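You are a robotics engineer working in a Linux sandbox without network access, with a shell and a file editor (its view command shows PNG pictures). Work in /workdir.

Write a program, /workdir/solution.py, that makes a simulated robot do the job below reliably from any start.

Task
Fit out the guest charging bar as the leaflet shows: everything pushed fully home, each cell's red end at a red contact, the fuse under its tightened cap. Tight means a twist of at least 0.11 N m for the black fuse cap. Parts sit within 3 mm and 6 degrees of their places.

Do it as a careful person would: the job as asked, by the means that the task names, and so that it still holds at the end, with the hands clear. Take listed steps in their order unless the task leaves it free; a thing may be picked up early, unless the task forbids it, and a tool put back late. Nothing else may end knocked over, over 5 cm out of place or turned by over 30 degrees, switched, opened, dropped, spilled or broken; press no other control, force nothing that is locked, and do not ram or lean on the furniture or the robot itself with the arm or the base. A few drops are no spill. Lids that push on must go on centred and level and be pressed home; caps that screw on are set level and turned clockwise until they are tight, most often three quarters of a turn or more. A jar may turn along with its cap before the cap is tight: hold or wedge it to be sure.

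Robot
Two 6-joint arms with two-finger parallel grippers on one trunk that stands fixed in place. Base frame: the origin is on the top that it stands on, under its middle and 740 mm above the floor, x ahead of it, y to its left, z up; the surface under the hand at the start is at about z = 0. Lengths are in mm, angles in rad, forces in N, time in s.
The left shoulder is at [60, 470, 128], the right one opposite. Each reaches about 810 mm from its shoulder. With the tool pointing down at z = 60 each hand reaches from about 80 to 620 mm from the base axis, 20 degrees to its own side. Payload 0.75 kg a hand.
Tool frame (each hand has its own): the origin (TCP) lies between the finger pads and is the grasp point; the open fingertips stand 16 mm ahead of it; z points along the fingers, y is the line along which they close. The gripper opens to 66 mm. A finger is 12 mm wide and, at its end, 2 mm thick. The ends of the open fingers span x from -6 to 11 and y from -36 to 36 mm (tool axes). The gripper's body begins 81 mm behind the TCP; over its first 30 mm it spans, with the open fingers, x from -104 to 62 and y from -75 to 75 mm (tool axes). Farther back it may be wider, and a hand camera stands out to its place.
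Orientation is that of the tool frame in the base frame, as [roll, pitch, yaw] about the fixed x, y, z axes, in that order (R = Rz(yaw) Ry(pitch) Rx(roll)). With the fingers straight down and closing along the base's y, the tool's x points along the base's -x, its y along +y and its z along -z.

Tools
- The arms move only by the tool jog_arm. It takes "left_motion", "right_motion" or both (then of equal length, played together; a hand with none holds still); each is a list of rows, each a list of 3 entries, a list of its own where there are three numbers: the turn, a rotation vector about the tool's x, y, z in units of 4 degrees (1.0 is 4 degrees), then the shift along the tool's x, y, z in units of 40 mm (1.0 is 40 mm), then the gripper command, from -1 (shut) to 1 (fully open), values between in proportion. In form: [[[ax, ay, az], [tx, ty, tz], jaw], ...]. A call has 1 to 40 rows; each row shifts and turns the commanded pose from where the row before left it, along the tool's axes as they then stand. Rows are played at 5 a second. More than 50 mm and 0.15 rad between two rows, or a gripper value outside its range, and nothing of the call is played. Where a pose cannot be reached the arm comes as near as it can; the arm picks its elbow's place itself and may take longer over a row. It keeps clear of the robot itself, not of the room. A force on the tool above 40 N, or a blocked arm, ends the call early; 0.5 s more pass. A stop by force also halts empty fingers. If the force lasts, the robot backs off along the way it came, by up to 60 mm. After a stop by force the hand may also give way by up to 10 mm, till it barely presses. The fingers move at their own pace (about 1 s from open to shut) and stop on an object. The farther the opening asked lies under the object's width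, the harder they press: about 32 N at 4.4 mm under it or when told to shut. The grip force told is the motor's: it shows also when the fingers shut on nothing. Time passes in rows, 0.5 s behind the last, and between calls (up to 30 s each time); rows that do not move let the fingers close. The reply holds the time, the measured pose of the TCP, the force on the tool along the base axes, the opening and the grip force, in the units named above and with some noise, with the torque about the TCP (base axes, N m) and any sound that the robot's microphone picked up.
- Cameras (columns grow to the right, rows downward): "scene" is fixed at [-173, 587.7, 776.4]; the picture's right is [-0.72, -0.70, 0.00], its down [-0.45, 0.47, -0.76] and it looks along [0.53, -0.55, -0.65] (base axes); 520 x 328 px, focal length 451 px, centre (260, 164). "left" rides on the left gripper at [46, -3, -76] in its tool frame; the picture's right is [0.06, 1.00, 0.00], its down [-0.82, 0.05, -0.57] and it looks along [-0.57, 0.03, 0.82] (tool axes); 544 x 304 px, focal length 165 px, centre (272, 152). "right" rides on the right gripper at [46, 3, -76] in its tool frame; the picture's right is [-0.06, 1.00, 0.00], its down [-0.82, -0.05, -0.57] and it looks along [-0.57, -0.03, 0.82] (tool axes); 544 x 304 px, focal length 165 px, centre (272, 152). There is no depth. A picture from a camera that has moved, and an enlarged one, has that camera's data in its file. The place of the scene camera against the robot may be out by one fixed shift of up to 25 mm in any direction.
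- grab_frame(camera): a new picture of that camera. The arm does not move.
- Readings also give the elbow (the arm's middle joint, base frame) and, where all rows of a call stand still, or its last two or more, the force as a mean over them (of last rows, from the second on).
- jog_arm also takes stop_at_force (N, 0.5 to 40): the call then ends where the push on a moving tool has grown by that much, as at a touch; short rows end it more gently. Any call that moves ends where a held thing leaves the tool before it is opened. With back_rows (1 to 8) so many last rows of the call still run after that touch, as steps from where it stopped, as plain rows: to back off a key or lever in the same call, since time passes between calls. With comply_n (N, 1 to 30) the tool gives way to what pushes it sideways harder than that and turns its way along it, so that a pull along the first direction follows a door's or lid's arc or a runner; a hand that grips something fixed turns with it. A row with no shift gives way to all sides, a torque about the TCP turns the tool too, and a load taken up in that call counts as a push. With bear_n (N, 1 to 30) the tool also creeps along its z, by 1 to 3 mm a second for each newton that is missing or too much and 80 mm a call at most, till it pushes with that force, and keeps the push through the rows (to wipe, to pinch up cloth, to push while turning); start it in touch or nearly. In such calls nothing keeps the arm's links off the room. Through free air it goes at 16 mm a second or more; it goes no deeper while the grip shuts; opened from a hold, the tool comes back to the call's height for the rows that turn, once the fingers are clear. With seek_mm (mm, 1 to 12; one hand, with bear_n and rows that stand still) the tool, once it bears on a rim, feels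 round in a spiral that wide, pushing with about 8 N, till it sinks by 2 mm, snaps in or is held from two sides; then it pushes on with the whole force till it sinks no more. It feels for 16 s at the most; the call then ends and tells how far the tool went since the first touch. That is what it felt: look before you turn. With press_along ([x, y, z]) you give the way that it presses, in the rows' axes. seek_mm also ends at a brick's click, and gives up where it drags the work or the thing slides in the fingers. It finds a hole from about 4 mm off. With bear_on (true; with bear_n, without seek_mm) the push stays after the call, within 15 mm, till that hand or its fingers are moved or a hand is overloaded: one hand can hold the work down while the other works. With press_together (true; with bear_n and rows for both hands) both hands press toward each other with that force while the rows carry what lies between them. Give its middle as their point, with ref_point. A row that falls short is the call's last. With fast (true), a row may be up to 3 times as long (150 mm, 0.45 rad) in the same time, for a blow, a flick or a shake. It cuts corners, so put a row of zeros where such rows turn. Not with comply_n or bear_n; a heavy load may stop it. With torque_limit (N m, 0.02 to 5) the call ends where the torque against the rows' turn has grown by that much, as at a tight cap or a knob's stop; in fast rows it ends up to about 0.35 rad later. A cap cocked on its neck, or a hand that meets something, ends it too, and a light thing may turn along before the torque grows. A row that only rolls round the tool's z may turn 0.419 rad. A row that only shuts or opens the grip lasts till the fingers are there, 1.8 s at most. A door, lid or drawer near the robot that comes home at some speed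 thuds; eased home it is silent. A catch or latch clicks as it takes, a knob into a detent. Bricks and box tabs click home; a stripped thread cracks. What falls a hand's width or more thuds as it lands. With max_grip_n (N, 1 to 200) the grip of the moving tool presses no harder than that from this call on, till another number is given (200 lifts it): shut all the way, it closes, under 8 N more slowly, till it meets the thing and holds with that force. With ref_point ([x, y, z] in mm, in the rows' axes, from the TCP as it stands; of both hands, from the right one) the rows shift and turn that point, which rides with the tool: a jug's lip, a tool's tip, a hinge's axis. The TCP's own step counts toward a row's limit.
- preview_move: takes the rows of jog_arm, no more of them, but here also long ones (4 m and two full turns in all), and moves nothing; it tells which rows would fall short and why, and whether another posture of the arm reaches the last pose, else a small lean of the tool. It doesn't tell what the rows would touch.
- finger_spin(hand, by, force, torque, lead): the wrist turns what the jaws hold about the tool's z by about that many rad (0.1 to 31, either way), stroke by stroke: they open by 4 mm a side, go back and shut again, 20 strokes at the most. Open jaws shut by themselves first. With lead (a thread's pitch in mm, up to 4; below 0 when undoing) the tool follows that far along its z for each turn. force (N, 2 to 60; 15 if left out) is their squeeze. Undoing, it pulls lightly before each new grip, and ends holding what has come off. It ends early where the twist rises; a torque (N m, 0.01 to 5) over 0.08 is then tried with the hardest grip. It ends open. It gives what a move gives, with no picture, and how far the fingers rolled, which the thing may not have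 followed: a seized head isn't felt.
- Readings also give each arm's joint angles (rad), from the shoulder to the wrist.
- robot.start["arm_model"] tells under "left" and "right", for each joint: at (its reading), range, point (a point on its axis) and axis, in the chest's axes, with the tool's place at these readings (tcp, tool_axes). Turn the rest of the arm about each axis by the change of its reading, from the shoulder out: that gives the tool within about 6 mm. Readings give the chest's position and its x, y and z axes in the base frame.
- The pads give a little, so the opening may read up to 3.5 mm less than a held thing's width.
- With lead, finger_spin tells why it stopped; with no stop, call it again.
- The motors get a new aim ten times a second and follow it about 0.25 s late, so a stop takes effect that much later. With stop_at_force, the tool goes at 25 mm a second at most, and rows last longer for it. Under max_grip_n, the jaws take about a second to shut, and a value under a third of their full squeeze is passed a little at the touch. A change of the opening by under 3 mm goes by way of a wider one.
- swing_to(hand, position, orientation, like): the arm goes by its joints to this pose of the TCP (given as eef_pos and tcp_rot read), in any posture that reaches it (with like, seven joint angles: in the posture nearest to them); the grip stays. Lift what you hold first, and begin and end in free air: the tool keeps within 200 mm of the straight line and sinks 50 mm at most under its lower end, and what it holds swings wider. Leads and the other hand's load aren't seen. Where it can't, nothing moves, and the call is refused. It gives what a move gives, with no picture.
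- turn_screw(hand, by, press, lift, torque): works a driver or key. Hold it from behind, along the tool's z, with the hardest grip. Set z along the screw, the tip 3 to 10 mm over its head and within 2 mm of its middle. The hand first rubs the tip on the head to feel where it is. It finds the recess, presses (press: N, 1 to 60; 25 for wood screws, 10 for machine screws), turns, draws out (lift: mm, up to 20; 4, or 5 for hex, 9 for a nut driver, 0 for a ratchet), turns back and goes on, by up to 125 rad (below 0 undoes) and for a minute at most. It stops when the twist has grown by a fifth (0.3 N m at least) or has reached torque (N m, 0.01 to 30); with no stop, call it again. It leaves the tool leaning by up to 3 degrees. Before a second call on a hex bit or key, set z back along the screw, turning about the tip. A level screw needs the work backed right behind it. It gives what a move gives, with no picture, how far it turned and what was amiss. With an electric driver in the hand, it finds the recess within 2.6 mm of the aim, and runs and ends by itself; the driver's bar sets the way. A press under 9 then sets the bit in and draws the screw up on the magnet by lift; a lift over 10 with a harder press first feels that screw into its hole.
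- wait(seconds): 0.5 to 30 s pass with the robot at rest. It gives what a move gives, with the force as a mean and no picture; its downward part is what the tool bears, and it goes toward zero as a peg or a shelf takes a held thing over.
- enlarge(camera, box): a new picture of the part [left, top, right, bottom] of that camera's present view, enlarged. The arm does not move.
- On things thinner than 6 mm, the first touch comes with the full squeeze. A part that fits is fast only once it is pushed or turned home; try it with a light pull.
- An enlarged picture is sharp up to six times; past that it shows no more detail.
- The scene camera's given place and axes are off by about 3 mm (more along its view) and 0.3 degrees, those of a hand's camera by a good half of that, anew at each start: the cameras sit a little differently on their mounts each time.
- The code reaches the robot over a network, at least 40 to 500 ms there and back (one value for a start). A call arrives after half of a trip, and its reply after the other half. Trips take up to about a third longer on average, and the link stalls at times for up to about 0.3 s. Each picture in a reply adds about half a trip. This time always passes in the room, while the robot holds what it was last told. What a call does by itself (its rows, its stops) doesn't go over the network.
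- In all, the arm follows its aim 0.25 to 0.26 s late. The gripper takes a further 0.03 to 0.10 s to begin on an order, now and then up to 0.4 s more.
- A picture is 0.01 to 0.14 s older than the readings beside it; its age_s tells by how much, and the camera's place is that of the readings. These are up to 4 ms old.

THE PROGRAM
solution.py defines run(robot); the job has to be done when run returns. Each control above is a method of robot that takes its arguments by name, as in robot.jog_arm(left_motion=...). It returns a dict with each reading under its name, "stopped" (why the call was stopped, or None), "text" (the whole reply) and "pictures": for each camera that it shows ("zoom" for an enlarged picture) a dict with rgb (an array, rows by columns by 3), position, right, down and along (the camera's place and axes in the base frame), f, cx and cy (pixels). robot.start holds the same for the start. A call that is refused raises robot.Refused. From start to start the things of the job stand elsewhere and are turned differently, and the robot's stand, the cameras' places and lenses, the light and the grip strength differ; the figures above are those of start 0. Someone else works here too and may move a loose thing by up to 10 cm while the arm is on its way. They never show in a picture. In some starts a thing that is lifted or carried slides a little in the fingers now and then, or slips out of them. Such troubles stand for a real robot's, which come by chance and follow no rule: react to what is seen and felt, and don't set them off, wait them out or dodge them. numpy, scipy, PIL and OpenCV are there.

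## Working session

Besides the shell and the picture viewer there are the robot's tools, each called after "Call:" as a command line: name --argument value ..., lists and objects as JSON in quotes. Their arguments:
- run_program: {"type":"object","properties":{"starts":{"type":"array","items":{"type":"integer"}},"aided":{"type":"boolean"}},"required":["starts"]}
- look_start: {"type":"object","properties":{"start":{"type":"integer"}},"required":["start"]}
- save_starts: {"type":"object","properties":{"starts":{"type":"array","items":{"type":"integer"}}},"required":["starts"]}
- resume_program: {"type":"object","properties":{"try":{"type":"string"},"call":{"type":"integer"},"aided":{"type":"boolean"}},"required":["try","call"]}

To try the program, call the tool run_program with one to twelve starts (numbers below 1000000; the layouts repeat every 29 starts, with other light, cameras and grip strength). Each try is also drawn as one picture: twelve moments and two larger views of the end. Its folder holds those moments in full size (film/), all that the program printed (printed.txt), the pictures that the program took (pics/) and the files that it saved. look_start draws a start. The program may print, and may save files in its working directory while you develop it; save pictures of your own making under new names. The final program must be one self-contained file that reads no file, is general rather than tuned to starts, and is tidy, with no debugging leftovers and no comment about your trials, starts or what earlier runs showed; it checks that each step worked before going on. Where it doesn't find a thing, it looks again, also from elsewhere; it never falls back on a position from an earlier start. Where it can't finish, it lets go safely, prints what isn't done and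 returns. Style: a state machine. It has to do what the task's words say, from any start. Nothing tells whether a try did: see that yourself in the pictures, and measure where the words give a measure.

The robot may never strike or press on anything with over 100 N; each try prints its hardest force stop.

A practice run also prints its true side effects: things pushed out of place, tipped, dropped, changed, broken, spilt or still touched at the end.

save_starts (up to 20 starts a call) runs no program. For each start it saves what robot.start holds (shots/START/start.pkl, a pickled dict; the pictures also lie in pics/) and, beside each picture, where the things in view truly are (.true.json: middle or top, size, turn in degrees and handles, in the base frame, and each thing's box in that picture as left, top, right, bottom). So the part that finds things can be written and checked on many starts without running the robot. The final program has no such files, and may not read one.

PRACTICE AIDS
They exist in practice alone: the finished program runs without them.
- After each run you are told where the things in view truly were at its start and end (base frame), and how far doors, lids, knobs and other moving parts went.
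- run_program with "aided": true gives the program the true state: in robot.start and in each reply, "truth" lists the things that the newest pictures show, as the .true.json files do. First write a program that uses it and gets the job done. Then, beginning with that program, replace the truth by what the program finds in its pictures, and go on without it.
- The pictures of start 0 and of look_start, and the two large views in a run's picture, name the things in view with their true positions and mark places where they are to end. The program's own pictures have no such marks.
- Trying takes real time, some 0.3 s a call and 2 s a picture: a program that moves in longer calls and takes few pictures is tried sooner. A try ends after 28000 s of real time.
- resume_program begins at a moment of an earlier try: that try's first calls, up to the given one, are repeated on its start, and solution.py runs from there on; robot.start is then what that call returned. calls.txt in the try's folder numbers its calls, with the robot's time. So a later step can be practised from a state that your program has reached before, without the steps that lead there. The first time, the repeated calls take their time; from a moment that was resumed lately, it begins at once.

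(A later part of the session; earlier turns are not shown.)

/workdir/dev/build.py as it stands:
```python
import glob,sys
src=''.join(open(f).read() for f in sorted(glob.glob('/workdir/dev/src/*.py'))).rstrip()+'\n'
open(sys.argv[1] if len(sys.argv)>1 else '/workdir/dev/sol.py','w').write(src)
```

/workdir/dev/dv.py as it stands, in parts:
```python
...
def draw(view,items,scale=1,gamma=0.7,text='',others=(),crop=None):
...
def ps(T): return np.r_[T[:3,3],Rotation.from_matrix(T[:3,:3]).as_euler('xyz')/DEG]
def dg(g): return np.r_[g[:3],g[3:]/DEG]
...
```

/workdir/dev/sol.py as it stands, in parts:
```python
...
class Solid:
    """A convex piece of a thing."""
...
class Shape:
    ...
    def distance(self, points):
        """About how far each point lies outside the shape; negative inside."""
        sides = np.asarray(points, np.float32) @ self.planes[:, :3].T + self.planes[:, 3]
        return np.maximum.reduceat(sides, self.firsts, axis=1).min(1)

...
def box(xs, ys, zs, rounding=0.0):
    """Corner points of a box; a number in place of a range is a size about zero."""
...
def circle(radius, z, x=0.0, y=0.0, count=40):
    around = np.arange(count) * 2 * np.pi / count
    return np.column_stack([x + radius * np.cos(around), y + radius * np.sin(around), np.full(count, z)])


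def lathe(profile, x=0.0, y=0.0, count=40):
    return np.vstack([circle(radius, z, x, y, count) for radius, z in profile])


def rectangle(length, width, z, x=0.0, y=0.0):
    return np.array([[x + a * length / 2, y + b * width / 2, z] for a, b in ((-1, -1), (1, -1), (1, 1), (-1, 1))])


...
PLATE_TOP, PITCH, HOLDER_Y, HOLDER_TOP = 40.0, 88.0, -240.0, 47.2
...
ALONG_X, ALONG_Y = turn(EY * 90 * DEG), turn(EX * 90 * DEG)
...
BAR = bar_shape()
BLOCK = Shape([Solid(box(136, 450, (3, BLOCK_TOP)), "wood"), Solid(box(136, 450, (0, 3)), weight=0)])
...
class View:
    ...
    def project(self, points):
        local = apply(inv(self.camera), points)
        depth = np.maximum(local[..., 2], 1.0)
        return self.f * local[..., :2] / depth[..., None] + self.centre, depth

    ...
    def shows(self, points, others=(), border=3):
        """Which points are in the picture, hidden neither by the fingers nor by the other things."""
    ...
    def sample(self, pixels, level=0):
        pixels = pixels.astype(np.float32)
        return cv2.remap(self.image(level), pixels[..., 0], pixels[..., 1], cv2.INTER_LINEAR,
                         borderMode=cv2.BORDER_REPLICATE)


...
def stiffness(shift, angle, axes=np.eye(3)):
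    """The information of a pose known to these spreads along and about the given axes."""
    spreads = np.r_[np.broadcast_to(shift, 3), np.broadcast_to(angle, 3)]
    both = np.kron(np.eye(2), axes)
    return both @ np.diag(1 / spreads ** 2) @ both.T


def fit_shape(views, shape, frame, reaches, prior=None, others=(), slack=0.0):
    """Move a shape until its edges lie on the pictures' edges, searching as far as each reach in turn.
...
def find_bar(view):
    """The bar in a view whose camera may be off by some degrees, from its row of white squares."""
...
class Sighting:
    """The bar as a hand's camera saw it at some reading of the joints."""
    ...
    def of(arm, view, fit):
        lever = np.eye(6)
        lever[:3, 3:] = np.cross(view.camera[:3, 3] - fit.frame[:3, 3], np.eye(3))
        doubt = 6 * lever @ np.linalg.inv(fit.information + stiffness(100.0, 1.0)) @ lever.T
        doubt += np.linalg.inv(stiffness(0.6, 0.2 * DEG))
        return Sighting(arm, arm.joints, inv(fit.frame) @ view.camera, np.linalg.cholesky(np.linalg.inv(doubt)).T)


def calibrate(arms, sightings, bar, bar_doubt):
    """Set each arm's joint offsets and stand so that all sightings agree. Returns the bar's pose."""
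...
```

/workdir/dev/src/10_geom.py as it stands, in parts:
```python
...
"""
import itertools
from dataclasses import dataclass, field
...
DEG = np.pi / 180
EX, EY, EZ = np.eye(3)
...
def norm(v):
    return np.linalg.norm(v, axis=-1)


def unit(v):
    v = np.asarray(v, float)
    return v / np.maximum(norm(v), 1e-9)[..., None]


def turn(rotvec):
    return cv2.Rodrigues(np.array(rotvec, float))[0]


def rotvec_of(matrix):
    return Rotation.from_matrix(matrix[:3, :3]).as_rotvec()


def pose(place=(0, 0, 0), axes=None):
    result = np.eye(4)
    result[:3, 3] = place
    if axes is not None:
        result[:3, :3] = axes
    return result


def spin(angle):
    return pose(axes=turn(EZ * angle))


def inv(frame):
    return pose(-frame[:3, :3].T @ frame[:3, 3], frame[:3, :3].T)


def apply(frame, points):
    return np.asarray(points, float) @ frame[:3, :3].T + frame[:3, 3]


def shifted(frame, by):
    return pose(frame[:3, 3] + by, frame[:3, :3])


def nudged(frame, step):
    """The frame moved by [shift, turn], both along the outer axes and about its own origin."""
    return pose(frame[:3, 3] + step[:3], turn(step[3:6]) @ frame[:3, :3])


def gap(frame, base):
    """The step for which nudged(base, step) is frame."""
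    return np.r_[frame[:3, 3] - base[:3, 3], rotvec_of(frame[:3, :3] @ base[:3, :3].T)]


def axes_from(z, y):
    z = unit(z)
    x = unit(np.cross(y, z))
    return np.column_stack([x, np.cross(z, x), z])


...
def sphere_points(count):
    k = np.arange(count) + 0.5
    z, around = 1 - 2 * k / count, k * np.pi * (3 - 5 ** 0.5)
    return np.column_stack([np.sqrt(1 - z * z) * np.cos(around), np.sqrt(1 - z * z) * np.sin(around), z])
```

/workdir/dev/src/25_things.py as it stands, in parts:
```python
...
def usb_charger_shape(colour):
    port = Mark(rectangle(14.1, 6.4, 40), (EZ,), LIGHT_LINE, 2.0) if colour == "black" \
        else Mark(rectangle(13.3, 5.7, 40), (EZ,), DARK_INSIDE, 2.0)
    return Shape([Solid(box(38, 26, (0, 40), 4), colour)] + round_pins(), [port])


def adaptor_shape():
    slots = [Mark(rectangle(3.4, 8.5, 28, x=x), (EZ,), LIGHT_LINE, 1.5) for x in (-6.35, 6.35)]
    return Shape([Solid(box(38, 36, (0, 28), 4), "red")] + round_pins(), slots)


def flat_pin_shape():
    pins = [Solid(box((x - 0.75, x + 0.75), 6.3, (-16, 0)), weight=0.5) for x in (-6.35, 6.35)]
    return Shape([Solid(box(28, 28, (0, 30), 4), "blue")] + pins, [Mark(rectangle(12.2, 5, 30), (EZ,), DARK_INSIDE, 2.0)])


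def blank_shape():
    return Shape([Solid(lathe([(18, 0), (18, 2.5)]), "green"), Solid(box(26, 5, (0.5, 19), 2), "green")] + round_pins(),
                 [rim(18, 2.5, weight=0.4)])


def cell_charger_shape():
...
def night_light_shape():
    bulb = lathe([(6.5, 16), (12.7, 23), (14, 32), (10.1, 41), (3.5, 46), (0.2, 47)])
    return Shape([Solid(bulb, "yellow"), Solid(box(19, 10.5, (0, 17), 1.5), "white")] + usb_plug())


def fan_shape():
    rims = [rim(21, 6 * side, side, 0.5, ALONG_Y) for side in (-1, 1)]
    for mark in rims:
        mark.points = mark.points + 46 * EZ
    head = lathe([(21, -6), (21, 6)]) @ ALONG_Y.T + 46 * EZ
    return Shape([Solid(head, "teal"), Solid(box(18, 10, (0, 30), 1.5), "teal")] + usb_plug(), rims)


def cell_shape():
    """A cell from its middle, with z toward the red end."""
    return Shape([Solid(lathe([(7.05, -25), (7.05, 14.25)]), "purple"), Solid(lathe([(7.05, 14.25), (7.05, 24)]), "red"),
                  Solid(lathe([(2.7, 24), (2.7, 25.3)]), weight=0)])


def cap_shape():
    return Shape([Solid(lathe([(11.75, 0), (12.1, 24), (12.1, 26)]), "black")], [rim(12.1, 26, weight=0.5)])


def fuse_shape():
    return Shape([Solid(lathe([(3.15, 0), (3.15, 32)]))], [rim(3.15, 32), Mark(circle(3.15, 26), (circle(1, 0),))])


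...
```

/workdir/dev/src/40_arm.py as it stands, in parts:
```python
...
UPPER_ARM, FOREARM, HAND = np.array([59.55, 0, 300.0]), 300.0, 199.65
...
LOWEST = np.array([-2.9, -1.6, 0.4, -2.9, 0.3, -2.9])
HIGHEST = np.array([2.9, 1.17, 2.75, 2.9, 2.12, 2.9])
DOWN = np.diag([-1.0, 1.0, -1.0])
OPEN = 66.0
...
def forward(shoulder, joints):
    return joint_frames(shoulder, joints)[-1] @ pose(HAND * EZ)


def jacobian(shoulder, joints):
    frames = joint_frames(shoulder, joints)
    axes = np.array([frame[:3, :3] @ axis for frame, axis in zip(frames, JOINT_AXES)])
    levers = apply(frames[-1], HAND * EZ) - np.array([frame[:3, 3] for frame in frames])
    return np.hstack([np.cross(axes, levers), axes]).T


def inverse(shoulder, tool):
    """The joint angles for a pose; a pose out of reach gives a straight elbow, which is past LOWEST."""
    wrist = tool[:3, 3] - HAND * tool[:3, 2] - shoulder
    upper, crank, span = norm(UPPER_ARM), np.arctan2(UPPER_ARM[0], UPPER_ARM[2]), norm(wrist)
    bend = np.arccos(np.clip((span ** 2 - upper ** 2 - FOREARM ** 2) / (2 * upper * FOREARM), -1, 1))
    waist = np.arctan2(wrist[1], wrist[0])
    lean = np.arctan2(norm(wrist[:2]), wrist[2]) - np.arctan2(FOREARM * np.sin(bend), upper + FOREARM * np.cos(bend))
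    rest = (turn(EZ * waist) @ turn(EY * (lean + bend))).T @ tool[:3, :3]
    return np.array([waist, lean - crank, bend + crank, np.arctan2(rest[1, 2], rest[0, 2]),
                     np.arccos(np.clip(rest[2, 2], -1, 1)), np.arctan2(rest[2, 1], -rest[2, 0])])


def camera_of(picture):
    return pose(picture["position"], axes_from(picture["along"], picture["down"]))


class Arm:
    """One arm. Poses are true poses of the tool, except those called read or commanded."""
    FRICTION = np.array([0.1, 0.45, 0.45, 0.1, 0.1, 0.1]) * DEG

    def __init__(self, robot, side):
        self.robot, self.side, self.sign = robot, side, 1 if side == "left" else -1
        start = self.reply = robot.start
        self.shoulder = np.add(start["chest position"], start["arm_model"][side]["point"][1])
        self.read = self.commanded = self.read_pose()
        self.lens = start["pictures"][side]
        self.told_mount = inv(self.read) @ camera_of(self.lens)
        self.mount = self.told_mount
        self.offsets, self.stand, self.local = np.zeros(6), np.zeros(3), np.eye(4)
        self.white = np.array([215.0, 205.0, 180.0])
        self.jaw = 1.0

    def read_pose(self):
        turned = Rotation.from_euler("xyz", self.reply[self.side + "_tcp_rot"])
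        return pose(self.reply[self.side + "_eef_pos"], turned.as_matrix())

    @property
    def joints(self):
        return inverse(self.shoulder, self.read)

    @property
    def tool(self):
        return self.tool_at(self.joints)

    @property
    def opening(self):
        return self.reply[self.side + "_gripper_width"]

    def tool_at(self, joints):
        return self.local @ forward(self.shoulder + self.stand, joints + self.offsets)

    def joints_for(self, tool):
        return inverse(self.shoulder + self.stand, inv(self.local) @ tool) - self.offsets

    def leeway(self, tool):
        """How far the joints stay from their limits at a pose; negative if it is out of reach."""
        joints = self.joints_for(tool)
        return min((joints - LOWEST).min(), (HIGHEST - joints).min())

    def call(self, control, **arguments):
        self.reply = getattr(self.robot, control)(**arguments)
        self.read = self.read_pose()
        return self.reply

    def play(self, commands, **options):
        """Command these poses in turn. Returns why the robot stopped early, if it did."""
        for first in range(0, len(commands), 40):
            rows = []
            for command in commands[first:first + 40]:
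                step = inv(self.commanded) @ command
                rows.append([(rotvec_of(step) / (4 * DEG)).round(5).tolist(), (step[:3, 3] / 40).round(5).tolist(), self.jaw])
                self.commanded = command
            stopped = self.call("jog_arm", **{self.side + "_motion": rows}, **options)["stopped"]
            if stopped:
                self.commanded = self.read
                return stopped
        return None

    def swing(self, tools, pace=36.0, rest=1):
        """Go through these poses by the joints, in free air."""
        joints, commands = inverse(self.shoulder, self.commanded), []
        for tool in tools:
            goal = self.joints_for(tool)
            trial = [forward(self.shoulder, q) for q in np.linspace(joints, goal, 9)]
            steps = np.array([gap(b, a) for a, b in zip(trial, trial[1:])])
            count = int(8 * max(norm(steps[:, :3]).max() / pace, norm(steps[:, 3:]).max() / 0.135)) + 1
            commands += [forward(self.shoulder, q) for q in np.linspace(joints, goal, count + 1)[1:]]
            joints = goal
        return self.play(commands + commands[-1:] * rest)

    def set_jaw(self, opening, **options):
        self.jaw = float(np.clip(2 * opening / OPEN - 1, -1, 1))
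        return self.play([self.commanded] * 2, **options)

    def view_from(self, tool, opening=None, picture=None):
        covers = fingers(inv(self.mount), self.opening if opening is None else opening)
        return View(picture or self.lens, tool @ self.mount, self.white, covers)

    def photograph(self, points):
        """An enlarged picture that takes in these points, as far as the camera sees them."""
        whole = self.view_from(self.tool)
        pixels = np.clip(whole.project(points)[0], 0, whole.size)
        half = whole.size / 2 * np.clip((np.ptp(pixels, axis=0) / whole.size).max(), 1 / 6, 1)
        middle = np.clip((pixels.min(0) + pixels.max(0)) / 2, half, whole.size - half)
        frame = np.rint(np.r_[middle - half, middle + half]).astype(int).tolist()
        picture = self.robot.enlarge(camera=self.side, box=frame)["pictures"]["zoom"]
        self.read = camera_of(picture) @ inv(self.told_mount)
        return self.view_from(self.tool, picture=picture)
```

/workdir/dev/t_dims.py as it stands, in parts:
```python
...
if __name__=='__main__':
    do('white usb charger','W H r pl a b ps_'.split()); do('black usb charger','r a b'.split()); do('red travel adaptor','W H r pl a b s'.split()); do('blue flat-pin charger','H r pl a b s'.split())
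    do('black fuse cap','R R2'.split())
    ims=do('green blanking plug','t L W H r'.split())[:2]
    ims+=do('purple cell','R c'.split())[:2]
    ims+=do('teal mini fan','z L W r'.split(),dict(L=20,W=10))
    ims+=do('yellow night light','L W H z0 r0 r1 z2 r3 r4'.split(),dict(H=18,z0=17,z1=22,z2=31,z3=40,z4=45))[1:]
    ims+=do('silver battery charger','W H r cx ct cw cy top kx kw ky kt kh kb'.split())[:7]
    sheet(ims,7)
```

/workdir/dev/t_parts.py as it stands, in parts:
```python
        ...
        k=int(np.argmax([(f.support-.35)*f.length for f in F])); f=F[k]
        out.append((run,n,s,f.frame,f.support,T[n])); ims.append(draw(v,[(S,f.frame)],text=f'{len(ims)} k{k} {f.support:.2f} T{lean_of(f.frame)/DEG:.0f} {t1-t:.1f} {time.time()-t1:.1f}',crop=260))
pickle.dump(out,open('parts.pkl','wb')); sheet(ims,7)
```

```bash
cd /workdir
python3 - <<'E'
import re
p='/workdir/dev/src/40_arm.py'; s=open(p).read()
a=s.index('def inverse('); b=s.index('def camera_of')
s=s[:a]+'''def inverse(shoulder, tools):
    """The joint angles for one pose or many; out of reach the elbow is straight, which is past LOWEST."""
    wrist = tools[..., :3, 3] - HAND * tools[..., :3, 2] - shoulder
    upper, crank, span = norm(UPPER_ARM), np.arctan2(UPPER_ARM[0], UPPER_ARM[2]), norm(wrist)
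    bend = np.arccos(np.clip((span ** 2 - upper ** 2 - FOREARM ** 2) / (2 * upper * FOREARM), -1, 1))
    waist = np.arctan2(wrist[..., 1], wrist[..., 0])
    lean = np.arctan2(norm(wrist[..., :2]), wrist[..., 2]) - np.arctan2(FOREARM * np.sin(bend), upper + FOREARM * np.cos(bend))
    rest = Rotation.from_euler("ZY", np.stack([waist, lean + bend], -1)).inv().as_matrix() @ tools[..., :3, :3]
    return np.stack([waist, lean - crank, bend + crank, np.arctan2(rest[..., 1, 2], rest[..., 0, 2]),
                     np.arccos(np.clip(rest[..., 2, 2], -1, 1)), np.arctan2(rest[..., 2, 1], -rest[..., 2, 0])], -1)


def leeway(joints):
    """How far the joints stay from their limits; negative for a pose out of reach."""
    return np.minimum(joints - LOWEST, HIGHEST - joints).min(-1)


'''+s[b:]
a=s.index('class Arm:')
s=s[:a]+'''class Arm:
    """One arm. Poses are true poses of the tool, except those called read or commanded."""

    def __init__(self, robot, side):
        self.robot, self.side, self.sign = robot, side, 1 if side == "left" else -1
        start = self.reply = robot.start
        self.shoulder = np.add(start["chest position"], start["arm_model"][side]["point"][1])
        self.read = self.commanded = self.read_pose()
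        self.lens = start["pictures"][side]
        self.mount = self.told_mount = inv(self.read) @ camera_of(self.lens)
        self.offsets, self.stand, self.sag = np.zeros(6), np.zeros(3), np.zeros(6)
        self.white = np.array([215.0, 205.0, 180.0])
        self.jaw = 1.0

    def read_pose(self):
        turned = Rotation.from_euler("xyz", self.reply[self.side + "_tcp_rot"])
        return pose(self.reply[self.side + "_eef_pos"], turned.as_matrix())

    @property
    def joints(self):
        return inverse(self.shoulder, self.read)

    @property
    def tool(self):
        return self.tool_at(self.joints)

    @property
    def opening(self):
        return self.reply[self.side + "_gripper_width"]

    def tool_at(self, joints):
        return forward(self.shoulder + self.stand, joints + self.offsets)

    def joints_for(self, tools):
        return inverse(self.shoulder + self.stand, tools) - self.offsets

    def call(self, control, **arguments):
        self.reply = getattr(self.robot, control)(**arguments)
        self.read = self.read_pose()
        return self.reply

    def forget_command(self):
        self.commanded, self.sag = self.read, np.zeros(6)

    def play(self, commands, **options):
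        """Command these poses in turn. Returns why the robot stopped early, if it did."""
        rows = []
        for command in commands:
            start, whole = self.commanded, gap(command, self.commanded)
            count = int(max(norm(whole[:3]) / 48, norm(whole[3:]) / 0.145)) + 1
            for k in range(count):
                step = inv(self.commanded) @ nudged(start, whole * (k + 1) / count)
                rows.append([(rotvec_of(step) / (4 * DEG)).round(5).tolist(), (step[:3, 3] / 40).round(5).tolist(), self.jaw])
                self.commanded = self.commanded @ step
            self.commanded = command
        for first in range(0, len(rows), 40):
            stopped = self.call("jog_arm", **{self.side + "_motion": rows[first:first + 40]}, **options)["stopped"]
            if stopped:
                self.forget_command()
                return stopped
        return None

    def swing(self, route, pace=36.0):
        """Go through these joint angles in free air."""
        joints, commands = inverse(self.shoulder, self.commanded), []
        for goal in np.array(route) + self.sag:
            trial = [forward(self.shoulder, q) for q in np.linspace(joints, goal, 9)]
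            steps = np.array([gap(b, a) for a, b in zip(trial, trial[1:])])
            count = int(8 * max(norm(steps[:, :3]).max() / pace, norm(steps[:, 3:]).max() / 0.135)) + 1
            commands += [forward(self.shoulder, q) for q in np.linspace(joints, goal, count + 1)[1:]]
            joints = goal
        stopped = self.play(commands + commands[-1:])
        if np.abs(self.joints - joints).max() > 3.5 * DEG:
            self.forget_command()
        return stopped

    def glide(self, goal, pace=8.0, push=None, rest=1, **options):
        """Go straight to a pose, each joint's command leading by what its friction takes up.

        A push (force, point) is built up on the way by bending the joints' springs."""
        start, whole = self.tool, gap(goal, self.tool)
        count = int(max(norm(whole[:3]), 300 * norm(whole[3:])) / pace) + 2
        shares = np.sin(np.linspace(0, np.pi / 2, count + 1))
        path = self.joints_for(np.array([nudged(start, whole * share) for share in shares]))
        friction = FRICTION + FRICTION_BY_REACH * norm(goal[:2, 3] - self.shoulder[:2])
        ways = np.clip(np.diff(path, axis=0) / np.diff(shares)[:, None] / (0.05 * DEG), -1, 1)
        commands = path[1:] + self.sag + ways * friction
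        if push is not None:
            force, point = push
            wrench = np.r_[force, np.cross(point - goal[:3, 3], force)]
            commands += shares[1:, None] * (wrench @ jacobian(self.shoulder, path[-1] + self.offsets)) / SPRINGS
        commands = [forward(self.shoulder, joints) for joints in commands]
        stopped = self.play(commands + commands[-1:] * rest, **options)
        if push is None and not stopped:
            gain = np.where(np.abs(path[-1] - path[0]) > 0.6 * DEG, 0.8, 0.4)
            self.sag += np.clip(gain * (path[-1] - self.joints), -DEG, DEG)
        return stopped

    def miss(self, goal, point):
        """By how much a point that rides with the tool, given where it is at the goal, falls short of that."""
        return point - apply(self.tool @ inv(goal), point)

    def settle(self, goal, point, tolerance, tries=4):
        """Glide to a pose till a point that rides with the tool is there within the tolerance, sideways."""
        for _ in range(tries):
            if self.glide(goal):
                return False
            if norm(self.miss(goal, point) * (1, 1, 0.4)) < tolerance:
                return True
        return False

    def set_jaw(self, opening, **options):
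        self.jaw = float(np.clip(2 * opening / OPEN - 1, -1, 1))
        return self.play([self.commanded] * 2, **options)

'''+s[s.index('    def view_from'):]
s=s.replace('''DOWN = np''','''FRICTION = np.array([0.14, 0.45, 0.33, 0.14, 0.18, 0.14]) * DEG
FRICTION_BY_REACH = np.array([0, 0.0011, 0, 0, 0, 0]) * DEG
SPRINGS = np.array([43, 265, 227, 78, 37, 10.4]) * 1000
DOWN = np''')
open(p,'w').write(s)
E
cat > dev/src/60_scene.py <<'E'


# ---------------------------------------------------------------- the parts and their grips

PAD_X = 2.75
TILTS = np.arange(-150, 151, 10) * DEG


@dataclass
class Grip:
    """The tool's pose in a part's frame, the width between the fingers, and how little it is liked."""
    tool: np.ndarray
    width: float
    cost: float


def grips_across(bearings, width, heights, beyond=6.0, cost=0.0, tilts=TILTS, pad=PAD_X):
    """Grips that close level on a part's axis, with the fingertips reaching somewhat beyond it."""
    grips = []
    for bearing, side, tilt, height in itertools.product(bearings, (1, -1), tilts, heights):
        across = turn(EZ * bearing * DEG) @ EX * side
        axes = axes_from(turn(across * tilt) @ -EZ, across)
        grips.append(Grip(pose(height * EZ, axes) @ pose((-pad, 0, beyond - 16)), width, cost + 0.2 * heights.index(height)))
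    return grips


@dataclass(eq=False)
class Part:
    """A part, its seat on its host or on the bar, and what is known of it so far.

    Folds tells how often it looks alike in a turn about its z, 0 being always. It meets its seat
    at the height entry above it, and is pushed home with the force push."""
    name: str
    shape: Shape
    folds: int
    grips: list
    seat: np.ndarray
    entry: float
    push: float
    host: "Part" = None
    frame: np.ndarray = None
    seated: bool = False

    def alike(self, frame):
        count = self.folds or 24
        return [frame @ spin(2 * np.pi * k / count) for k in range(count)]


def leaflet_parts():
    """The parts in the order of the leaflet."""
    def socket(number):
        return pose((0, (3 - number) * PITCH, PLATE_TOP)) @ spin(90 * DEG)

    def box_grips(length, width, heights):
        return grips_across([0], length, heights) + grips_across([90], width, heights, cost=0.3)

    around = range(0, 180, 15)
    fuse = Part("fuse", fuse_shape(), 0, grips_across(around, 6.3, [27], 3.5), pose((0, HOLDER_Y, 20)), 27, 5)
    cap = Part("fuse cap", cap_shape(), 0, grips_across(around, 24, [16], pad=0), pose((0, HOLDER_Y, 38)), 10, 5)
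    blank = Part("green blanking plug", blank_shape(), 2,
                 grips_across([90], 5, [12]) + grips_across([0], 26, [12], cost=0.3), socket(5), 19, 25)
    silver = Part("silver battery charger", cell_charger_shape(), 1, grips_across([90], 50, [13]), socket(4), 19, 25)
    cell_grips = grips_across(around, 14.1, [0], 4, tilts=np.array([-110, -100, -90, -80, -70, 70, 80, 90, 100, 110]) * DEG)
    cells = [Part("purple cell", cell_shape(), 0, cell_grips, pose((0, y, 33), ALONG_X), 10, 20, silver) for y in (-12.5, 12.5)]
    red = Part("red travel adaptor", adaptor_shape(), 2, box_grips(38, 36, [15, 19]), socket(3), 19, 25)
    black, white = (Part(colour + " USB charger", usb_charger_shape(colour), 2, box_grips(38, 26, [25, 30]), socket(number), 19, 25)
                    for colour, number in (("black", 2), ("white", 1)))
    blue = Part("blue flat-pin charger", flat_pin_shape(), 2, box_grips(28, 28, [16, 21]), pose(28 * EZ), 16, 25, red)
    fan = Part("teal mini fan", fan_shape(), 2, grips_across([90], 12, [46]) + grips_across([0], 42, [46], cost=0.3),
               pose(40 * EZ), 12, 18, black)
    light = Part("yellow night light", night_light_shape(), 2, grips_across(range(0, 180, 30), 28, [32]), pose(40 * EZ), 12, 18, white)
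    return [fuse, cap, blank, silver, *cells, red, black, white, blue, fan, light]


# ---------------------------------------------------------------- the room

def edge_points(corners, spacing):
    """Points along a closed polygon."""
    return np.vstack([np.linspace(a, b, int(norm(b - a) / spacing) + 2)[:-1] for a, b in zip(corners, np.roll(corners, -1, 0))])


def finger_points():
    sections = [(16, -3, 8.5, 0, 2), (-38, -20, 20, 4.5, 19), (-55, -25, 31, 4.5, 23), (-81, -25, 25, 4.5, 23)]
    rings = []
    for z in (16, 12, 7, 1, -6, -14, -23, -33, -44, -55, -68):
        low, high, inner, outer = (np.interp(-z, [-s[0] for s in sections], [s[k] for s in sections]) for k in range(1, 5))
        rings.append(edge_points(rectangle(high - low, outer - inner, z, (low + high) / 2, (inner + outer) / 2), 8 - z / 8))
    return np.vstack(rings)


def body_points():
    half = [(62, 25), (32, 75), (-35, 75), (-104, 28)]
    outline = np.array([(x, y, 0.0) for x, y in half + [(x, -y) for x, y in half[::-1]]])
    rings = [edge_points(outline * size, 14) - 80 * EZ for size in (0.2, 0.4, 0.6, 0.8, 1)]
    rings += [edge_points(outline, 18) - z * EZ for z in (100, 125)]
    return np.vstack(rings + [circle(12, -72, 46, count=6), lathe([(55, -155), (45, -190), (40, -230)], count=10)])


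FINGER_POINTS, BODY_POINTS = finger_points(), body_points()
LEAFLET = Shape([Solid(np.array([(x, y, z) for y in (-210, 210) for x, z in ((-97, 0), (0, 265), (97, 0))], float))])
TRUNK = Shape([Solid(lathe([(50, 0), (50, 600)], count=8))])


def finger_pair(opening):
    one = FINGER_POINTS + EY * opening / 2
    return np.vstack([one, one * (1, -1, 1)])


def clearance(points, things, enough=25.0):
    """The least distance of the points from the table and the things, up to enough."""
    least = min(points[:, 2].min(), enough)
    low, high = points.min(0), points.max(0)
    for shape, frame in things:
        middle = apply(frame, shape.centre)
        if norm(np.clip(middle, low, high) - middle) < shape.radius + least:
            local = (points - frame[:3, 3]) @ frame[:3, :3]
            near = np.maximum(shape.low - local, local - shape.high).max(1) < least
            if near.any():
                least = min(least, float(shape.distance(local[near]).min()))
    return least


class Scene:
    """Where everything is believed to be."""

    def __init__(self):
        self.bar = self.block = None
        self.leaflets = []
        self.parts = leaflet_parts()

    def things(self, *without):
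        """All but some parts or shapes, as (shape, pose)."""
        fixed = [(BAR, self.bar), (BLOCK, self.block), (TRUNK, np.eye(4))] + [(LEAFLET, frame) for frame in self.leaflets]
        loose = [(part.shape, part.frame) for part in self.parts if part not in without]
        return [(shape, frame) for shape, frame in fixed + loose if frame is not None and shape not in without]

    def base_of(self, part):
        """What the part is seated on, as (shape, pose)."""
        return (BAR, self.bar) if part.host is None else (part.host.shape, part.host.frame)

    def seat_of(self, part):
        return self.base_of(part)[1] @ part.seat


# ---------------------------------------------------------------- planning

def route_to(arm, goal, things, load=None):
    """Joint angles that lead to a pose clear of the things, or None. The load is points in the tool's frame."""
    points = np.vstack([finger_pair(arm.opening)[::2], BODY_POINTS] + ([] if load is None else [load]))
    ends = arm.joints, arm.joints_for(goal)
    places = [arm.tool_at(joints)[:3, 3] for joints in ends]
    rooms = [clearance(apply(arm.tool_at(joints), points), things) for joints in ends]

    def raised(joints, height):
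        tool = shifted(arm.tool_at(joints), height * EZ)
        inward = unit((arm.shoulder - apply(tool, -HAND * EZ)) * (1, 1, 0))
        trials = arm.joints_for(np.array([shifted(tool, inward * pull) for pull in range(0, 300, 10)]))
        return np.clip(trials[np.argmax(trials[:, 2] > min(joints[2], 0.6) - 0.01)], LOWEST, HIGHEST)

    @functools.cache
    def clear(first, second):
        a, b = (raised(ends[end], height) if height else ends[end] for end, height in (first, second))
        for joints in np.linspace(a, b, int(np.abs(b - a) @ (500, 400, 250, 150, 150, 80) / 25) + 2)[1:]:
            tool = arm.tool_at(joints)
            needed = min([20.0] + [room - 2 + 0.1 * norm(tool[:3, 3] - place) for room, place in zip(rooms, places)])
            if clearance(apply(tool, points), things) < needed:
                return False
        return True

    for up, down in sorted(itertools.product((0, 50, 110, 180, 250), repeat=2), key=sum):
        stops = list(dict.fromkeys([(0, 0), (0, up), (1, down), (1, 0)]))
        if all(clear(first, second) for first, second in zip(stops, stops[1:])):
            return [raised(ends[end], height) if height else ends[end] for end, height in stops[1:]]
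    return None
E
sed -i 's/^import itertools/import functools\nimport itertools/' dev/src/10_geom.py
cat > dev/ex.py <<'E'
"""experiment helpers"""
from dv import *; from rec import Rec
class X:
    def __init__(s,robot):
        s.R=R=Rec(robot); s.arms=arms=[Arm(R,'left'),Arm(R,'right')]; S=[]; bar=None; s.log=R.log; s.sc=Scene()
        for a in arms: a.swing([a.joints_for(s.home(a))])
        for a in arms:
            for x,y,z,yaw,tilt in ((240,150,270,0,0),(300,190,230,-75,0),(330,100,200,50,0)):
                a.swing([a.joints_for(pose([x,a.sign*y,z],turn(EZ*a.sign*yaw*DEG)@DOWN))])
                v=a.photograph(box((170,380),(a.sign*-100,a.sign*300),(30,40)) if bar is None else apply(bar,box(100,(0,a.sign*220),(30,40))))
                f=find_bar(v) if len(S)%3==0 else fit_shape([v],BAR,bar,(25,16,12,9,6,4,2.5,1.5))
                S.append(Sighting.of(a,v,f))
                if bar is None: bar=pose(f.frame[:3,3]*[1,1,0],axes_from(EZ,f.frame[:3,1]))
                bar=calibrate(arms,S,bar,100.)
                P=apply(f.frame,[(x,y+k*88,40) for x in(-32,32) for y in (-32,32) for k in range(-2,3)]); P=P[v.shows(P)]
                a.white=np.percentile(v.sample(v.project(P)[0][None])[0]*v.white,75,axis=0)
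            R.log(a.side,f.support,f.length,ps(bar),a.offsets/DEG,a.stand,a.white)
            a.swing([a.joints_for(s.home(a))])
        s.sc.bar=bar; s.sc.block=bar@pose([146,-6,0]); s.P={p.name.split()[0]+('cap' if 'cap' in p.name else ''):p for p in s.sc.parts}; s.P['purple0']=s.sc.parts[4]
    def home(s,a): return pose([230,a.sign*480,260],DOWN)
    def go(s,a,T,part=None):
        r=route_to(a,T,s.sc.things(part),None if part is None else apply(s.held,part.shape.points[::5]))
        if r is None: s.log('NO ROUTE'); r=[a.joints_for(T)]
        st=a.swing(r)
        if st: s.log('STOP',st)
    def shot(s,a,pts,tag,*items):
        v=a.photograph(pts); s.R.put('view',tag,dict(rgb=v.rgb,f=v.f,cx=v.centre[0]+.5,cy=v.centre[1]+.5),v.camera,v.white,[c[1] for c in v.covers],a.tool,a.opening,items); return v
    def save(s,v,items,tag,others=()): cv2.imwrite(f'v{s.R.n:03d}_{tag}.jpg',draw(v,items,text=f'{s.R.n} {tag}',others=others))
    def extra(s,a): return a.reply[a.side+'_force'],a.opening,[l for l in a.reply['text'].split('\n') if not l.startswith(('left','right','chest','clock'))]
    def pick(s,a,p,T,yaw,tilt=0,gi=None,prior=None):
        """vertical-ish grip nearest to the wanted tool attitude"""
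        want=turn(EY*-tilt*DEG)@turn(EZ*yaw*DEG)@DOWN
        g=min(p.grips,key=lambda g:norm(rotvec_of((T@g.tool)[:3,:3]@want.T))+0.01*g.cost); views=[]
        for back,re in ((100,(9,6,4,2.5,1.5,1)),(45,(4,2.5,1.5,1,.7))):
            H=T@g.tool@pose(-back*EZ)
            s.go(a,H) if back==100 else a.glide(H,15)
            views.append(s.shot(a,apply(T,p.shape.centre)+sphere_points(30)*(p.shape.radius+8),'pick',p.name,T))
            f=fit_shape(views,p.shape,T,re,(T,stiffness((20,20,3),(.1,.1,.3) if prior is None else prior)),s.sc.things(p),0.5); T=f.frame
            s.log('see',p.name,ps(T),f'{f.support:.2f}'); s.save(views[-1],[(p.shape,T)],'pick')
        G=T@g.tool; a.set_jaw(g.width+14); a.glide(G); s.log('miss',a.miss(G,G[:3,3])); a.settle(G,apply(G,10*EZ),0.8,2); s.log('miss',a.miss(G,G[:3,3]))
        a.set_jaw(0); s.held=inv(a.tool)@T; s.grip=g; s.log('grip',g.width,s.extra(a),a.reply[a.side+'_grip_force']); p.frame=None
        a.glide(shifted(G,45*EZ),8); s.log('lift',a.miss(shifted(G,45*EZ),G[:3,3]),s.extra(a))
    def sight(s,a,p,tag,wide=True):
        shape,_=s.sc.base_of(p); seat=s.base@p.seat; H=a.tool@s.held
        v=s.shot(a,np.vstack([apply(H,p.shape.points),seat[:3,3]+box(64,64,1)]),tag,p.name,H,s.base)
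        f=fit_shape([v],p.shape,H,(4,2.5,1.5,1,.6,.4) if wide else (1.5,1,.6,.4),(H,stiffness(2,0.05)))
        d=gap(inv(a.tool)@f.frame,s.held); s.held=inv(a.tool)@f.frame
        ot=s.sc.things(p,p.host,BAR)+[(p.shape,f.frame)]
        b=fit_shape([v],shape,s.base,(4,2.5,1.5,1,.7) if wide else (1.5,1,.7),(s.base,stiffness(3,0.01) if wide else stiffness(1,0.004)),ot)
        e=(b.frame@p.seat)[:3,3]-seat[:3,3]; s.base=b.frame; s.seat=min(p.alike(s.base@p.seat),key=lambda S:norm(gap(S,f.frame)[3:]))
        if p.folds==0: s.seat=pose(s.seat[:3,3],axes_from(s.seat[:3,2],f.frame[:3,1]))
        s.log(tag,p.name,'held d',dg(d),f'{f.support:.2f} base d',e,f'{b.support:.2f} {b.length:.0f} rel',dg(gap(f.frame,s.seat)))
        s.save(v,[(p.shape,f.frame),(shape,b.frame)],tag,[(p.shape,shifted(f.frame,unit(f.frame[:3,3]-v.camera[:3,3])*8))])
    def at(s,h,off=(0,0)): return shifted(s.seat,np.r_[off,h])@inv(s.held)
    def rel(s,a,p):
        H=a.tool@s.held; tip=np.array([0,0,min(p.shape.low[2],0) if p.name!='purple cell' else 0]); return np.r_[apply(H,tip)-apply(s.seat,tip),gap(H,s.seat)[3:]/DEG]
    def carry(s,a,p,yaw=None):
        s.base=s.sc.base_of(p)[1]; want=a.tool if yaw is None else pose(axes=turn(EZ*yaw*DEG)@DOWN)
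        s.seat=min(p.alike(s.base@p.seat),key=lambda S:norm(gap(S@inv(s.held),want)[3:]))
        s.go(a,s.at(p.entry+35),p); s.sight(a,p,'high'); a.glide(s.at(p.entry+8)); s.sight(a,p,'low',False)
    def peck(s,a,p,off=(0,0),tol=0.4,deep=6):
        tip=s.seat[:3,3]+np.r_[off,2.5]; n=s.R.n
        a.settle(s.at(p.entry+2.5,off),tip,tol,5); s.log('hover',off,s.R.n-n,s.rel(a,p))
        a.glide(s.at(p.entry-deep,off),3,(-2*EZ,tip)); r=s.rel(a,p); s.log('   peck',r,'IN' if r[2]<p.entry-3 else 'out',s.extra(a)); return r[2]<p.entry-3
    def press(s,a,p,forces):
        for F in forces:
            G=a.tool; G=shifted(G,-EZ*max(s.rel(a,p)[2],0)*0.5)
            a.glide(G,3,(-F*EZ,s.seat[:3,3]),rest=2); s.log('   press',F,s.rel(a,p),s.extra(a))
        a.glide(a.tool,3,(0*EZ,s.seat[:3,3])); s.log('   eased',s.rel(a,p),s.extra(a))
    def release(s,a,p):
        H=a.tool@s.held; a.set_jaw(s.grip.width+9); a.glide(a.tool@pose(-50*EZ),12); a.set_jaw(66); s.held=inv(a.tool)@H; s.sight(a,p,'done'); p.frame=s.sc.seat_of(p)
E
cat > solution.py <<'E'
import sys; sys.path.insert(0,'/workdir/dev')
from ex import *
def run(robot):
    x=X(robot); L,Rr=x.arms; up=lambda a,b,c,yaw: pose([a,b,c])@spin(yaw*DEG)
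    p=x.P['white']; x.pick(L,p,up(396,202,24,89),0); x.carry(L,p)
    for off in ((0,0),(1,0),(-1,0),(0,1),(0,-1),(2,0),(-2,0),(0,2),(0,-2),(0,0)):
        x.peck(L,p,off); L.glide(x.at(p.entry+8))
    x.sight(L,p,'again',False); x.peck(L,p); x.press(L,p,(3,8,14,20,26)); x.sight(L,p,'in'); x.release(L,p)
    for n,T in (('black',up(394,127,24,89)),('red',up(392,52,24,89))):
        p=x.P[n]; x.pick(L,p,T,0); x.carry(L,p)
        for k in range(3):
            if x.peck(L,p): break
            L.glide(x.at(p.entry+8)); x.sight(L,p,'again',False)
        x.press(L,p,(3,8,14,20,26)); x.release(L,p)
    x.go(L,x.home(L))
E
cd dev && python3 build.py && python3 -c "
from ex import *
t=time.time(); s=Scene(); print(time.time()-t,[len(p.grips) for p in s.parts],len(FINGER_POINTS),len(BODY_POINTS))"
```

```text
0.2308340072631836 [744, 744, 124, 62, 240, 240, 248, 248, 248, 248, 124, 372] 104 230
```

Call:
run_program --starts '[25]'

```text
start 25: the program ran to its end; ended at 260 s after 158 calls; force stops 0; side effects: none; picture: runs/010_start25/film.png
truly, at the start (base frame, mm): ceramic fuse middle [415.0, -193.0, 20.0], turned 89.0 degrees; white usb charger middle [396.0, 202.0, 35.0], turned 89.0 degrees; black usb charger middle [394.0, 127.0, 35.0], turned 89.0 degrees; red travel adaptor middle [392.0, 52.0, 29.0], turned 89.0 degrees; silver battery charger middle [389.0, -38.0, 34.0], turned 89.0 degrees; green blanking plug middle [498.0, -314.0, 19.0], turned 131.0 degrees; yellow night light middle [359.0, 280.0, 30.0], turned -130.0 degrees; teal mini fan middle [461.0, 86.0, 55.0], turned 89.0 degrees; blue flat-pin charger middle [409.0, -253.0, 23.0], turned 167.0 degrees; purple cell middle [428.0, -134.0, 35.0], turned -91.0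 degrees; purple cell middle [466.0, -135.0, 35.0], turned 89.0 degrees; black fuse cap middle [314.0, -286.0, 13.0], turned -35.0 degrees; plug block middle [421.0, 12.0, 18.0], turned -91.0 degrees; charging bar leaflet middle [623.0, -11.0, 133.0], turned -92.0 degrees; thumb screw middle [318.0, 363.0, 19.0], turned 90.0 degrees; thumb screw middle [362.0, 363.0, 19.0], turned 90.0 degrees
truly, at the end (base frame, mm): ceramic fuse middle [415.0, -193.0, 20.0], turned 89.0 degrees; white usb charger middle [280.0, 194.0, 51.0], turned 90.0 degrees; black usb charger middle [280.0, 107.0, 51.0], turned 90.0 degrees; red travel adaptor middle [280.0, 18.0, 45.0], turned 90.0 degrees; silver battery charger middle [389.0, -38.0, 34.0], turned 89.0 degrees; green blanking plug middle [498.0, -314.0, 19.0], turned 131.0 degrees; yellow night light middle [359.0, 280.0, 30.0], turned -130.0 degrees; teal mini fan middle [461.0, 86.0, 55.0], turned 89.0 degrees; blue flat-pin charger middle [409.0, -253.0, 23.0], turned 167.0 degrees; purple cell middle [428.0, -134.0, 35.0], turned -91.0 degrees; purple cell middle [466.0, -135.0, 35.0], turned 89.0 degrees; black fuse cap middle [314.0, -286.0, 13.0], turned -35.0 degrees; circuit board middle [316.0, 409.0, 24.0], turned -90.0 degrees; thumb screw middle [318.0, 363.0, 19.0], turned 90.0 degrees; yellow fuse middle [366.0, 409.0, 23.0], turned -90.0 degrees; small parts block middle [330.0, 395.0, 10.0], turned -90.0 degrees
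```

```bash
cd /workdir; cut -c1-220 runs/010*/log.txt
```

```text
[8 20s] left 0.8846370126207944 1229.77055511415 [276.21  17.67   0.     0.     0.    -0.68] [-0.03  0.    0.55 -0.32 -0.79 -2.05] [ 0.    0.   -0.34] [176.62 164.6  142.65]
[15 38s] right 0.15031746383259603 960.4697363075675 [275.9   17.26   0.     0.     0.    -0.72] [  0.39   2.52   1.51  -5.94 -15.37  -0.33] [-0.02  0.06 -1.02] [147.36 141.41 118.36]
[18 45s] see white USB charger [392.76 201.33  23.27   0.4    0.17  87.71] 0.90
[20 48s] see white USB charger [392.73 201.68  23.47   0.39   0.21  87.73] 0.90
[22 52s] miss [-0.81  1.26  0.44]
[23 53s] miss [-0.2   0.56  1.34]
[24 55s] grip 38 ([7.8, -6.3, -0.6], 36.9, []) 29.3
[25 57s] lift [ 0.99 -0.83  2.57] ([-0.2, -1.2, -7.2], 36.9, [])
[27 59s] high white USB charger held d [ 0.3   0.31 -0.01  0.16  0.31 -0.07] 0.71 base d [-1.12  0.85 -0.04] 0.85 533 rel [ 3.85  0.18 49.83 -0.09  0.78 -0.09]
[29 61s] low white USB charger held d [ 0.01  0.01 -0.07 -0.01 -0.05  0.05] 0.69 base d [ 0.06 -0.13  0.14] 0.81 382 rel [ 1.81  0.8  29.48 -0.15 -0.35 -0.05]
[33 68s] hover (0, 0) 4 [ 0.34 -0.02 21.94  0.04 -0.   -0.05]
[34 69s]    peck [-0.1  -0.16 13.47 -0.07 -0.    0.02] IN ([1.5, 0.4, 5.5], 36.9, [])
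[36 72s] hover (1, 0) 1 [ 1.04 -0.34 21.53 -0.2  -0.34 -0.05]
[37 74s]    peck [-0.25 -0.34 12.98  0.05  0.16 -0.1 ] IN ([-1.6, -1.7, 5.8], 36.9, [])
[41 80s] hover (-1, 0) 3 [-0.97  0.29 21.45 -0.07  0.12 -0.05]
[42 82s]    peck [-0.35 -0.27 14.05 -0.2  -0.4  -0.04] IN ([0.4, 0.5, 5.2], 36.9, [])
[48 90s] hover (0, 1) 5 [-0.27  0.58 20.95 -0.07  0.11  0.07]
[49 92s]    peck [-0.3   0.04 13.37 -0.3   0.01 -0.04] IN ([0.5, -2.8, 6.3], 36.9, [])
[54 100s] hover (0, -1) 4 [ 0.13 -1.13 21.74  0.04 -0.    0.18]
[55 101s]    peck [-0.3  -0.46 13.77  0.05  0.11  0.07] IN ([-0.1, -0.3, 6.9], 36.9, [])
[60 108s] hover (2, 0) 4 [ 2.04  0.27 21.54 -0.07  0.11 -0.11]
[61 110s]    peck [ 3.18 -0.63 18.43 -0.33 -0.62 -0.05] out ([1.2, 1.6, 20.0], 36.9, [])
[67 119s] hover (-2, 0) 5 [-1.47 -0.22 21.54 -0.18  0.01  0.01]
[68 121s]    peck [-0.45 -0.07 14.36 -0.31 -0.28 -0.04] IN ([1.1, -2.4, 4.7], 36.9, [])
[71 125s] hover (0, 2) 2 [ 0.04  2.17 21.64  0.04 -0.12  0.07]
[72 127s]    peck [ 0.    0.08 13.77 -0.36 -0.11 -0.04] IN ([0.2, -2.3, 5.8], 36.9, [])
[76 133s] hover (0, -2) 3 [-0.36 -1.9  21.34  0.04 -0.   -0.45]
[77 135s]    peck [-0.4  -0.3  12.87  0.11  0.11 -0.04] IN ([0.5, 0.4, 6.3], 36.9, [])
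[83 143s] hover (0, 0) 5 [-0.61  0.56 20.75  0.23  0.27 -0.22]
[84 145s]    peck [-0.04 -0.5  13.57 -0.01 -0.06 -0.21] IN ([-1.1, -0.3, 6.3], 36.9, [])
[86 147s] again white USB charger held d [-0.01  0.   -0.02  0.03 -0.04 -0.14] 0.70 base d [-0.25 -0.06  0.09] 0.81 332 rel [ 1.14 -1.54 26.49  0.09  0.    0.18]
[88 150s] hover (0, 0) 2 [-0.12 -0.09 21.97 -0.08 -0.01 -0.13]
[89 152s]    peck [ 0.19  0.26 13.89 -0.32 -0.29 -0.12] IN ([0.0, -1.5, 5.4], 36.9, [])
[90 154s]    press 3 [ 0.07 -0.06  9.31 -0.49 -0.4  -0.11] ([-0.6, -0.6, 7.1], 36.9, [])
[91 156s]    press 8 [ 0.21  0.06  6.22 -0.61 -0.57 -0.23] ([0.9, -0.8, 8.8], 36.9, [])
[92 157s]    press 14 [ 0.01  0.18  3.83 -0.73 -0.68 -0.34] ([0.7, -4.1, 15.2], 36.9, [])
[93 159s]    press 20 [ 0.2   0.01  0.64 -0.73 -0.57 -0.45] ([4.2, -7.6, 16.1], 36.9, ['heard: snap'])
[94 161s]    press 26 [ 0.29  0.21 -0.45 -0.85 -0.68 -0.45] ([5.8, -6.8, 22.7], 36.9, [])
[95 162s]    eased [ 0.29  0.15 -0.35 -0.9  -0.68 -0.39] ([0.3, -1.9, -6.9], 36.9, [])
[96 162s] in white USB charger held d [ 0.38  0.1  -0.06 -0.14  0.56 -0.39] 0.62 base d [0.17 0.29 0.21] 0.69 208 rel [-0.45  0.14 -0.65 -0.26 -0.3   0.13]
[100 168s] done white USB charger held d [ 0.08 -0.21  0.03 -0.01  1.03  0.45] 0.65 base d [-0.25 -0.36  0.35] 0.73 301 rel [ 0.08  0.28 -0.89 -0.27  0.65 -0.18]
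[102 170s] see black USB charger [397.22 126.01  21.72  -8.38   0.65  87.71] 0.67
[104 173s] see black USB charger [396.98 125.04  21.98  -8.38   2.3   87.38] 0.51
[106 177s] miss [ 1.47  1.77 -2.6 ]
[107 178s] miss [ 0.38 -0.03  0.1 ]
[108 180s] grip 38 ([0.1, 0.6, 4.7], 37.1, []) 29.5
[109 183s] lift [ 0.01 -0.91  3.81] ([1.4, -0.7, -7.5], 37.1, [])
[111 184s] high black USB charger held d [ 6.3   1.66 -1.17 -2.14  9.58 -0.06] 0.74 base d [ 0.13  0.92 -0.81] 0.76 620 rel [-3.34 -1.63 48.7   2.91  9.73  0.17]
[113 187s] low black USB charger held d [-0.02 -0.05 -0.08  0.04 -0.1   0.04] 0.79 base d [-0.74  0.18 -0.29] 0.72 693 rel [ 3.12  0.6  28.43 -0.05 -0.31 -0.01]
[117 194s] hover (0, 0) 4 [ 0.07 -0.25 21.64 -0.06 -0.11 -0.03]
[118 195s]    peck [-0.11  0.22 12.99 -0.04  0.18  0.21] IN ([-0.5, -2.9, 6.0], 37.1, [])
[119 197s]    press 3 [ 0.01  0.26  7.8  -0.28  0.02  0.06] ([-0.1, -2.3, 6.8], 37.1, [])
[120 199s]    press 8 [-0.01  0.03  4.42 -0.56 -0.08 -0.1 ] ([2.7, -8.6, 13.1], 37.1, [])
[121 201s]    press 14 [ 0.43  0.19  1.63 -0.74 -0.25 -0.02] ([4.6, -8.0, 14.9], 37.1, [])
[122 202s]    press 20 [ 0.32  0.29  0.03 -0.86 -0.35  0.14] ([6.7, -12.6, 22.2], 37.1, ['heard: snap'])
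[123 204s]    press 26 [ 0.52  0.29 -0.06 -0.97 -0.35  0.12] ([8.5, -18.1, 23.4], 37.1, [])
[124 205s]    eased [ 0.52  0.19  0.04 -0.97 -0.35  0.12] ([-1.8, 1.8, 1.7], 37.1, [])
[128 210s] done black USB charger held d [ 0.23 -0.49  0.57  0.47  1.18  0.11] 0.91 base d [-0.05 -0.38 -0.14] 0.50 466 rel [ 0.48  0.23 -0.15 -1.43  1.23 -0.05]
[130 213s] see red travel adaptor [389.37  51.35  19.66   0.33   0.42  87.61] 0.81
[132 216s] see red travel adaptor [391.94  51.67  21.34  -8.59   0.34  87.5 ] 0.53
[134 220s] miss [-0.43  1.06  1.11]
[135 221s] miss [ 0.09 -0.06 -0.09]
[136 223s] grip 38 ([4.8, -6.2, -0.9], 36.9, []) 28.8
[137 225s] lift [0.17 0.54 0.18] ([0.1, -1.6, -6.8], 36.9, [])
[139 227s] high red travel adaptor held d [ 3.85  0.64 -1.94 -0.44  9.98 -0.3 ] 0.77 base d [ 0.72  0.46 -0.78] 0.75 586 rel [-0.42  0.12 50.08  1.53 10.29 -0.05]
[141 230s] low red travel adaptor held d [-0.05 -0.09  0.04  0.19 -0.02 -0.07] 0.79 base d [-0.13  0.57 -0.26] 0.64 520 rel [ 0.84  0.17 28.75 -0.35 -0.07 -0.44]
[146 238s] hover (0, 0) 5 [ 0.11  0.11 20.02  0.   -0.09 -0.  ]
[147 239s]    peck [-0.4   0.16 12.85 -0.27  0.15  0.18] IN ([-2.2, 4.0, 3.3], 36.9, [])
[148 241s]    press 3 [-0.24 -0.05  7.26 -0.33  0.04  0.18] ([1.3, -2.6, 7.3], 36.9, [])
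[149 243s]    press 8 [-0.31 -0.01  5.47 -0.45 -0.01  0.04] ([1.0, -1.8, 12.7], 36.9, [])
[150 245s]    press 14 [-0.43 -0.05  3.47 -0.52 -0.12  0.15] ([4.1, -8.2, 18.2], 36.9, [])
[151 246s]    press 20 [-0.28  0.02  0.97 -0.45 -0.06  0.16] ([3.6, -9.2, 16.8], 36.9, ['heard: snap'])
[152 248s]    press 26 [ 0.26 -0.03 -0.42 -0.52 -0.12  0.26] ([6.7, -15.8, 26.0], 36.9, [])
[153 249s]    eased [ 0.44 -0.13 -0.43 -0.52 -0.23  0.26] ([-3.8, 12.5, -7.7], 36.9, [])
[157 254s] done red travel adaptor held d [ 0.44 -0.21  0.79  0.2   1.29  0.25] 0.87 base d [ 0.15 -0.32  0.12] 0.57 395 rel [ 0.26  0.2  -1.18 -0.03  1.05 -0.1 ]
```

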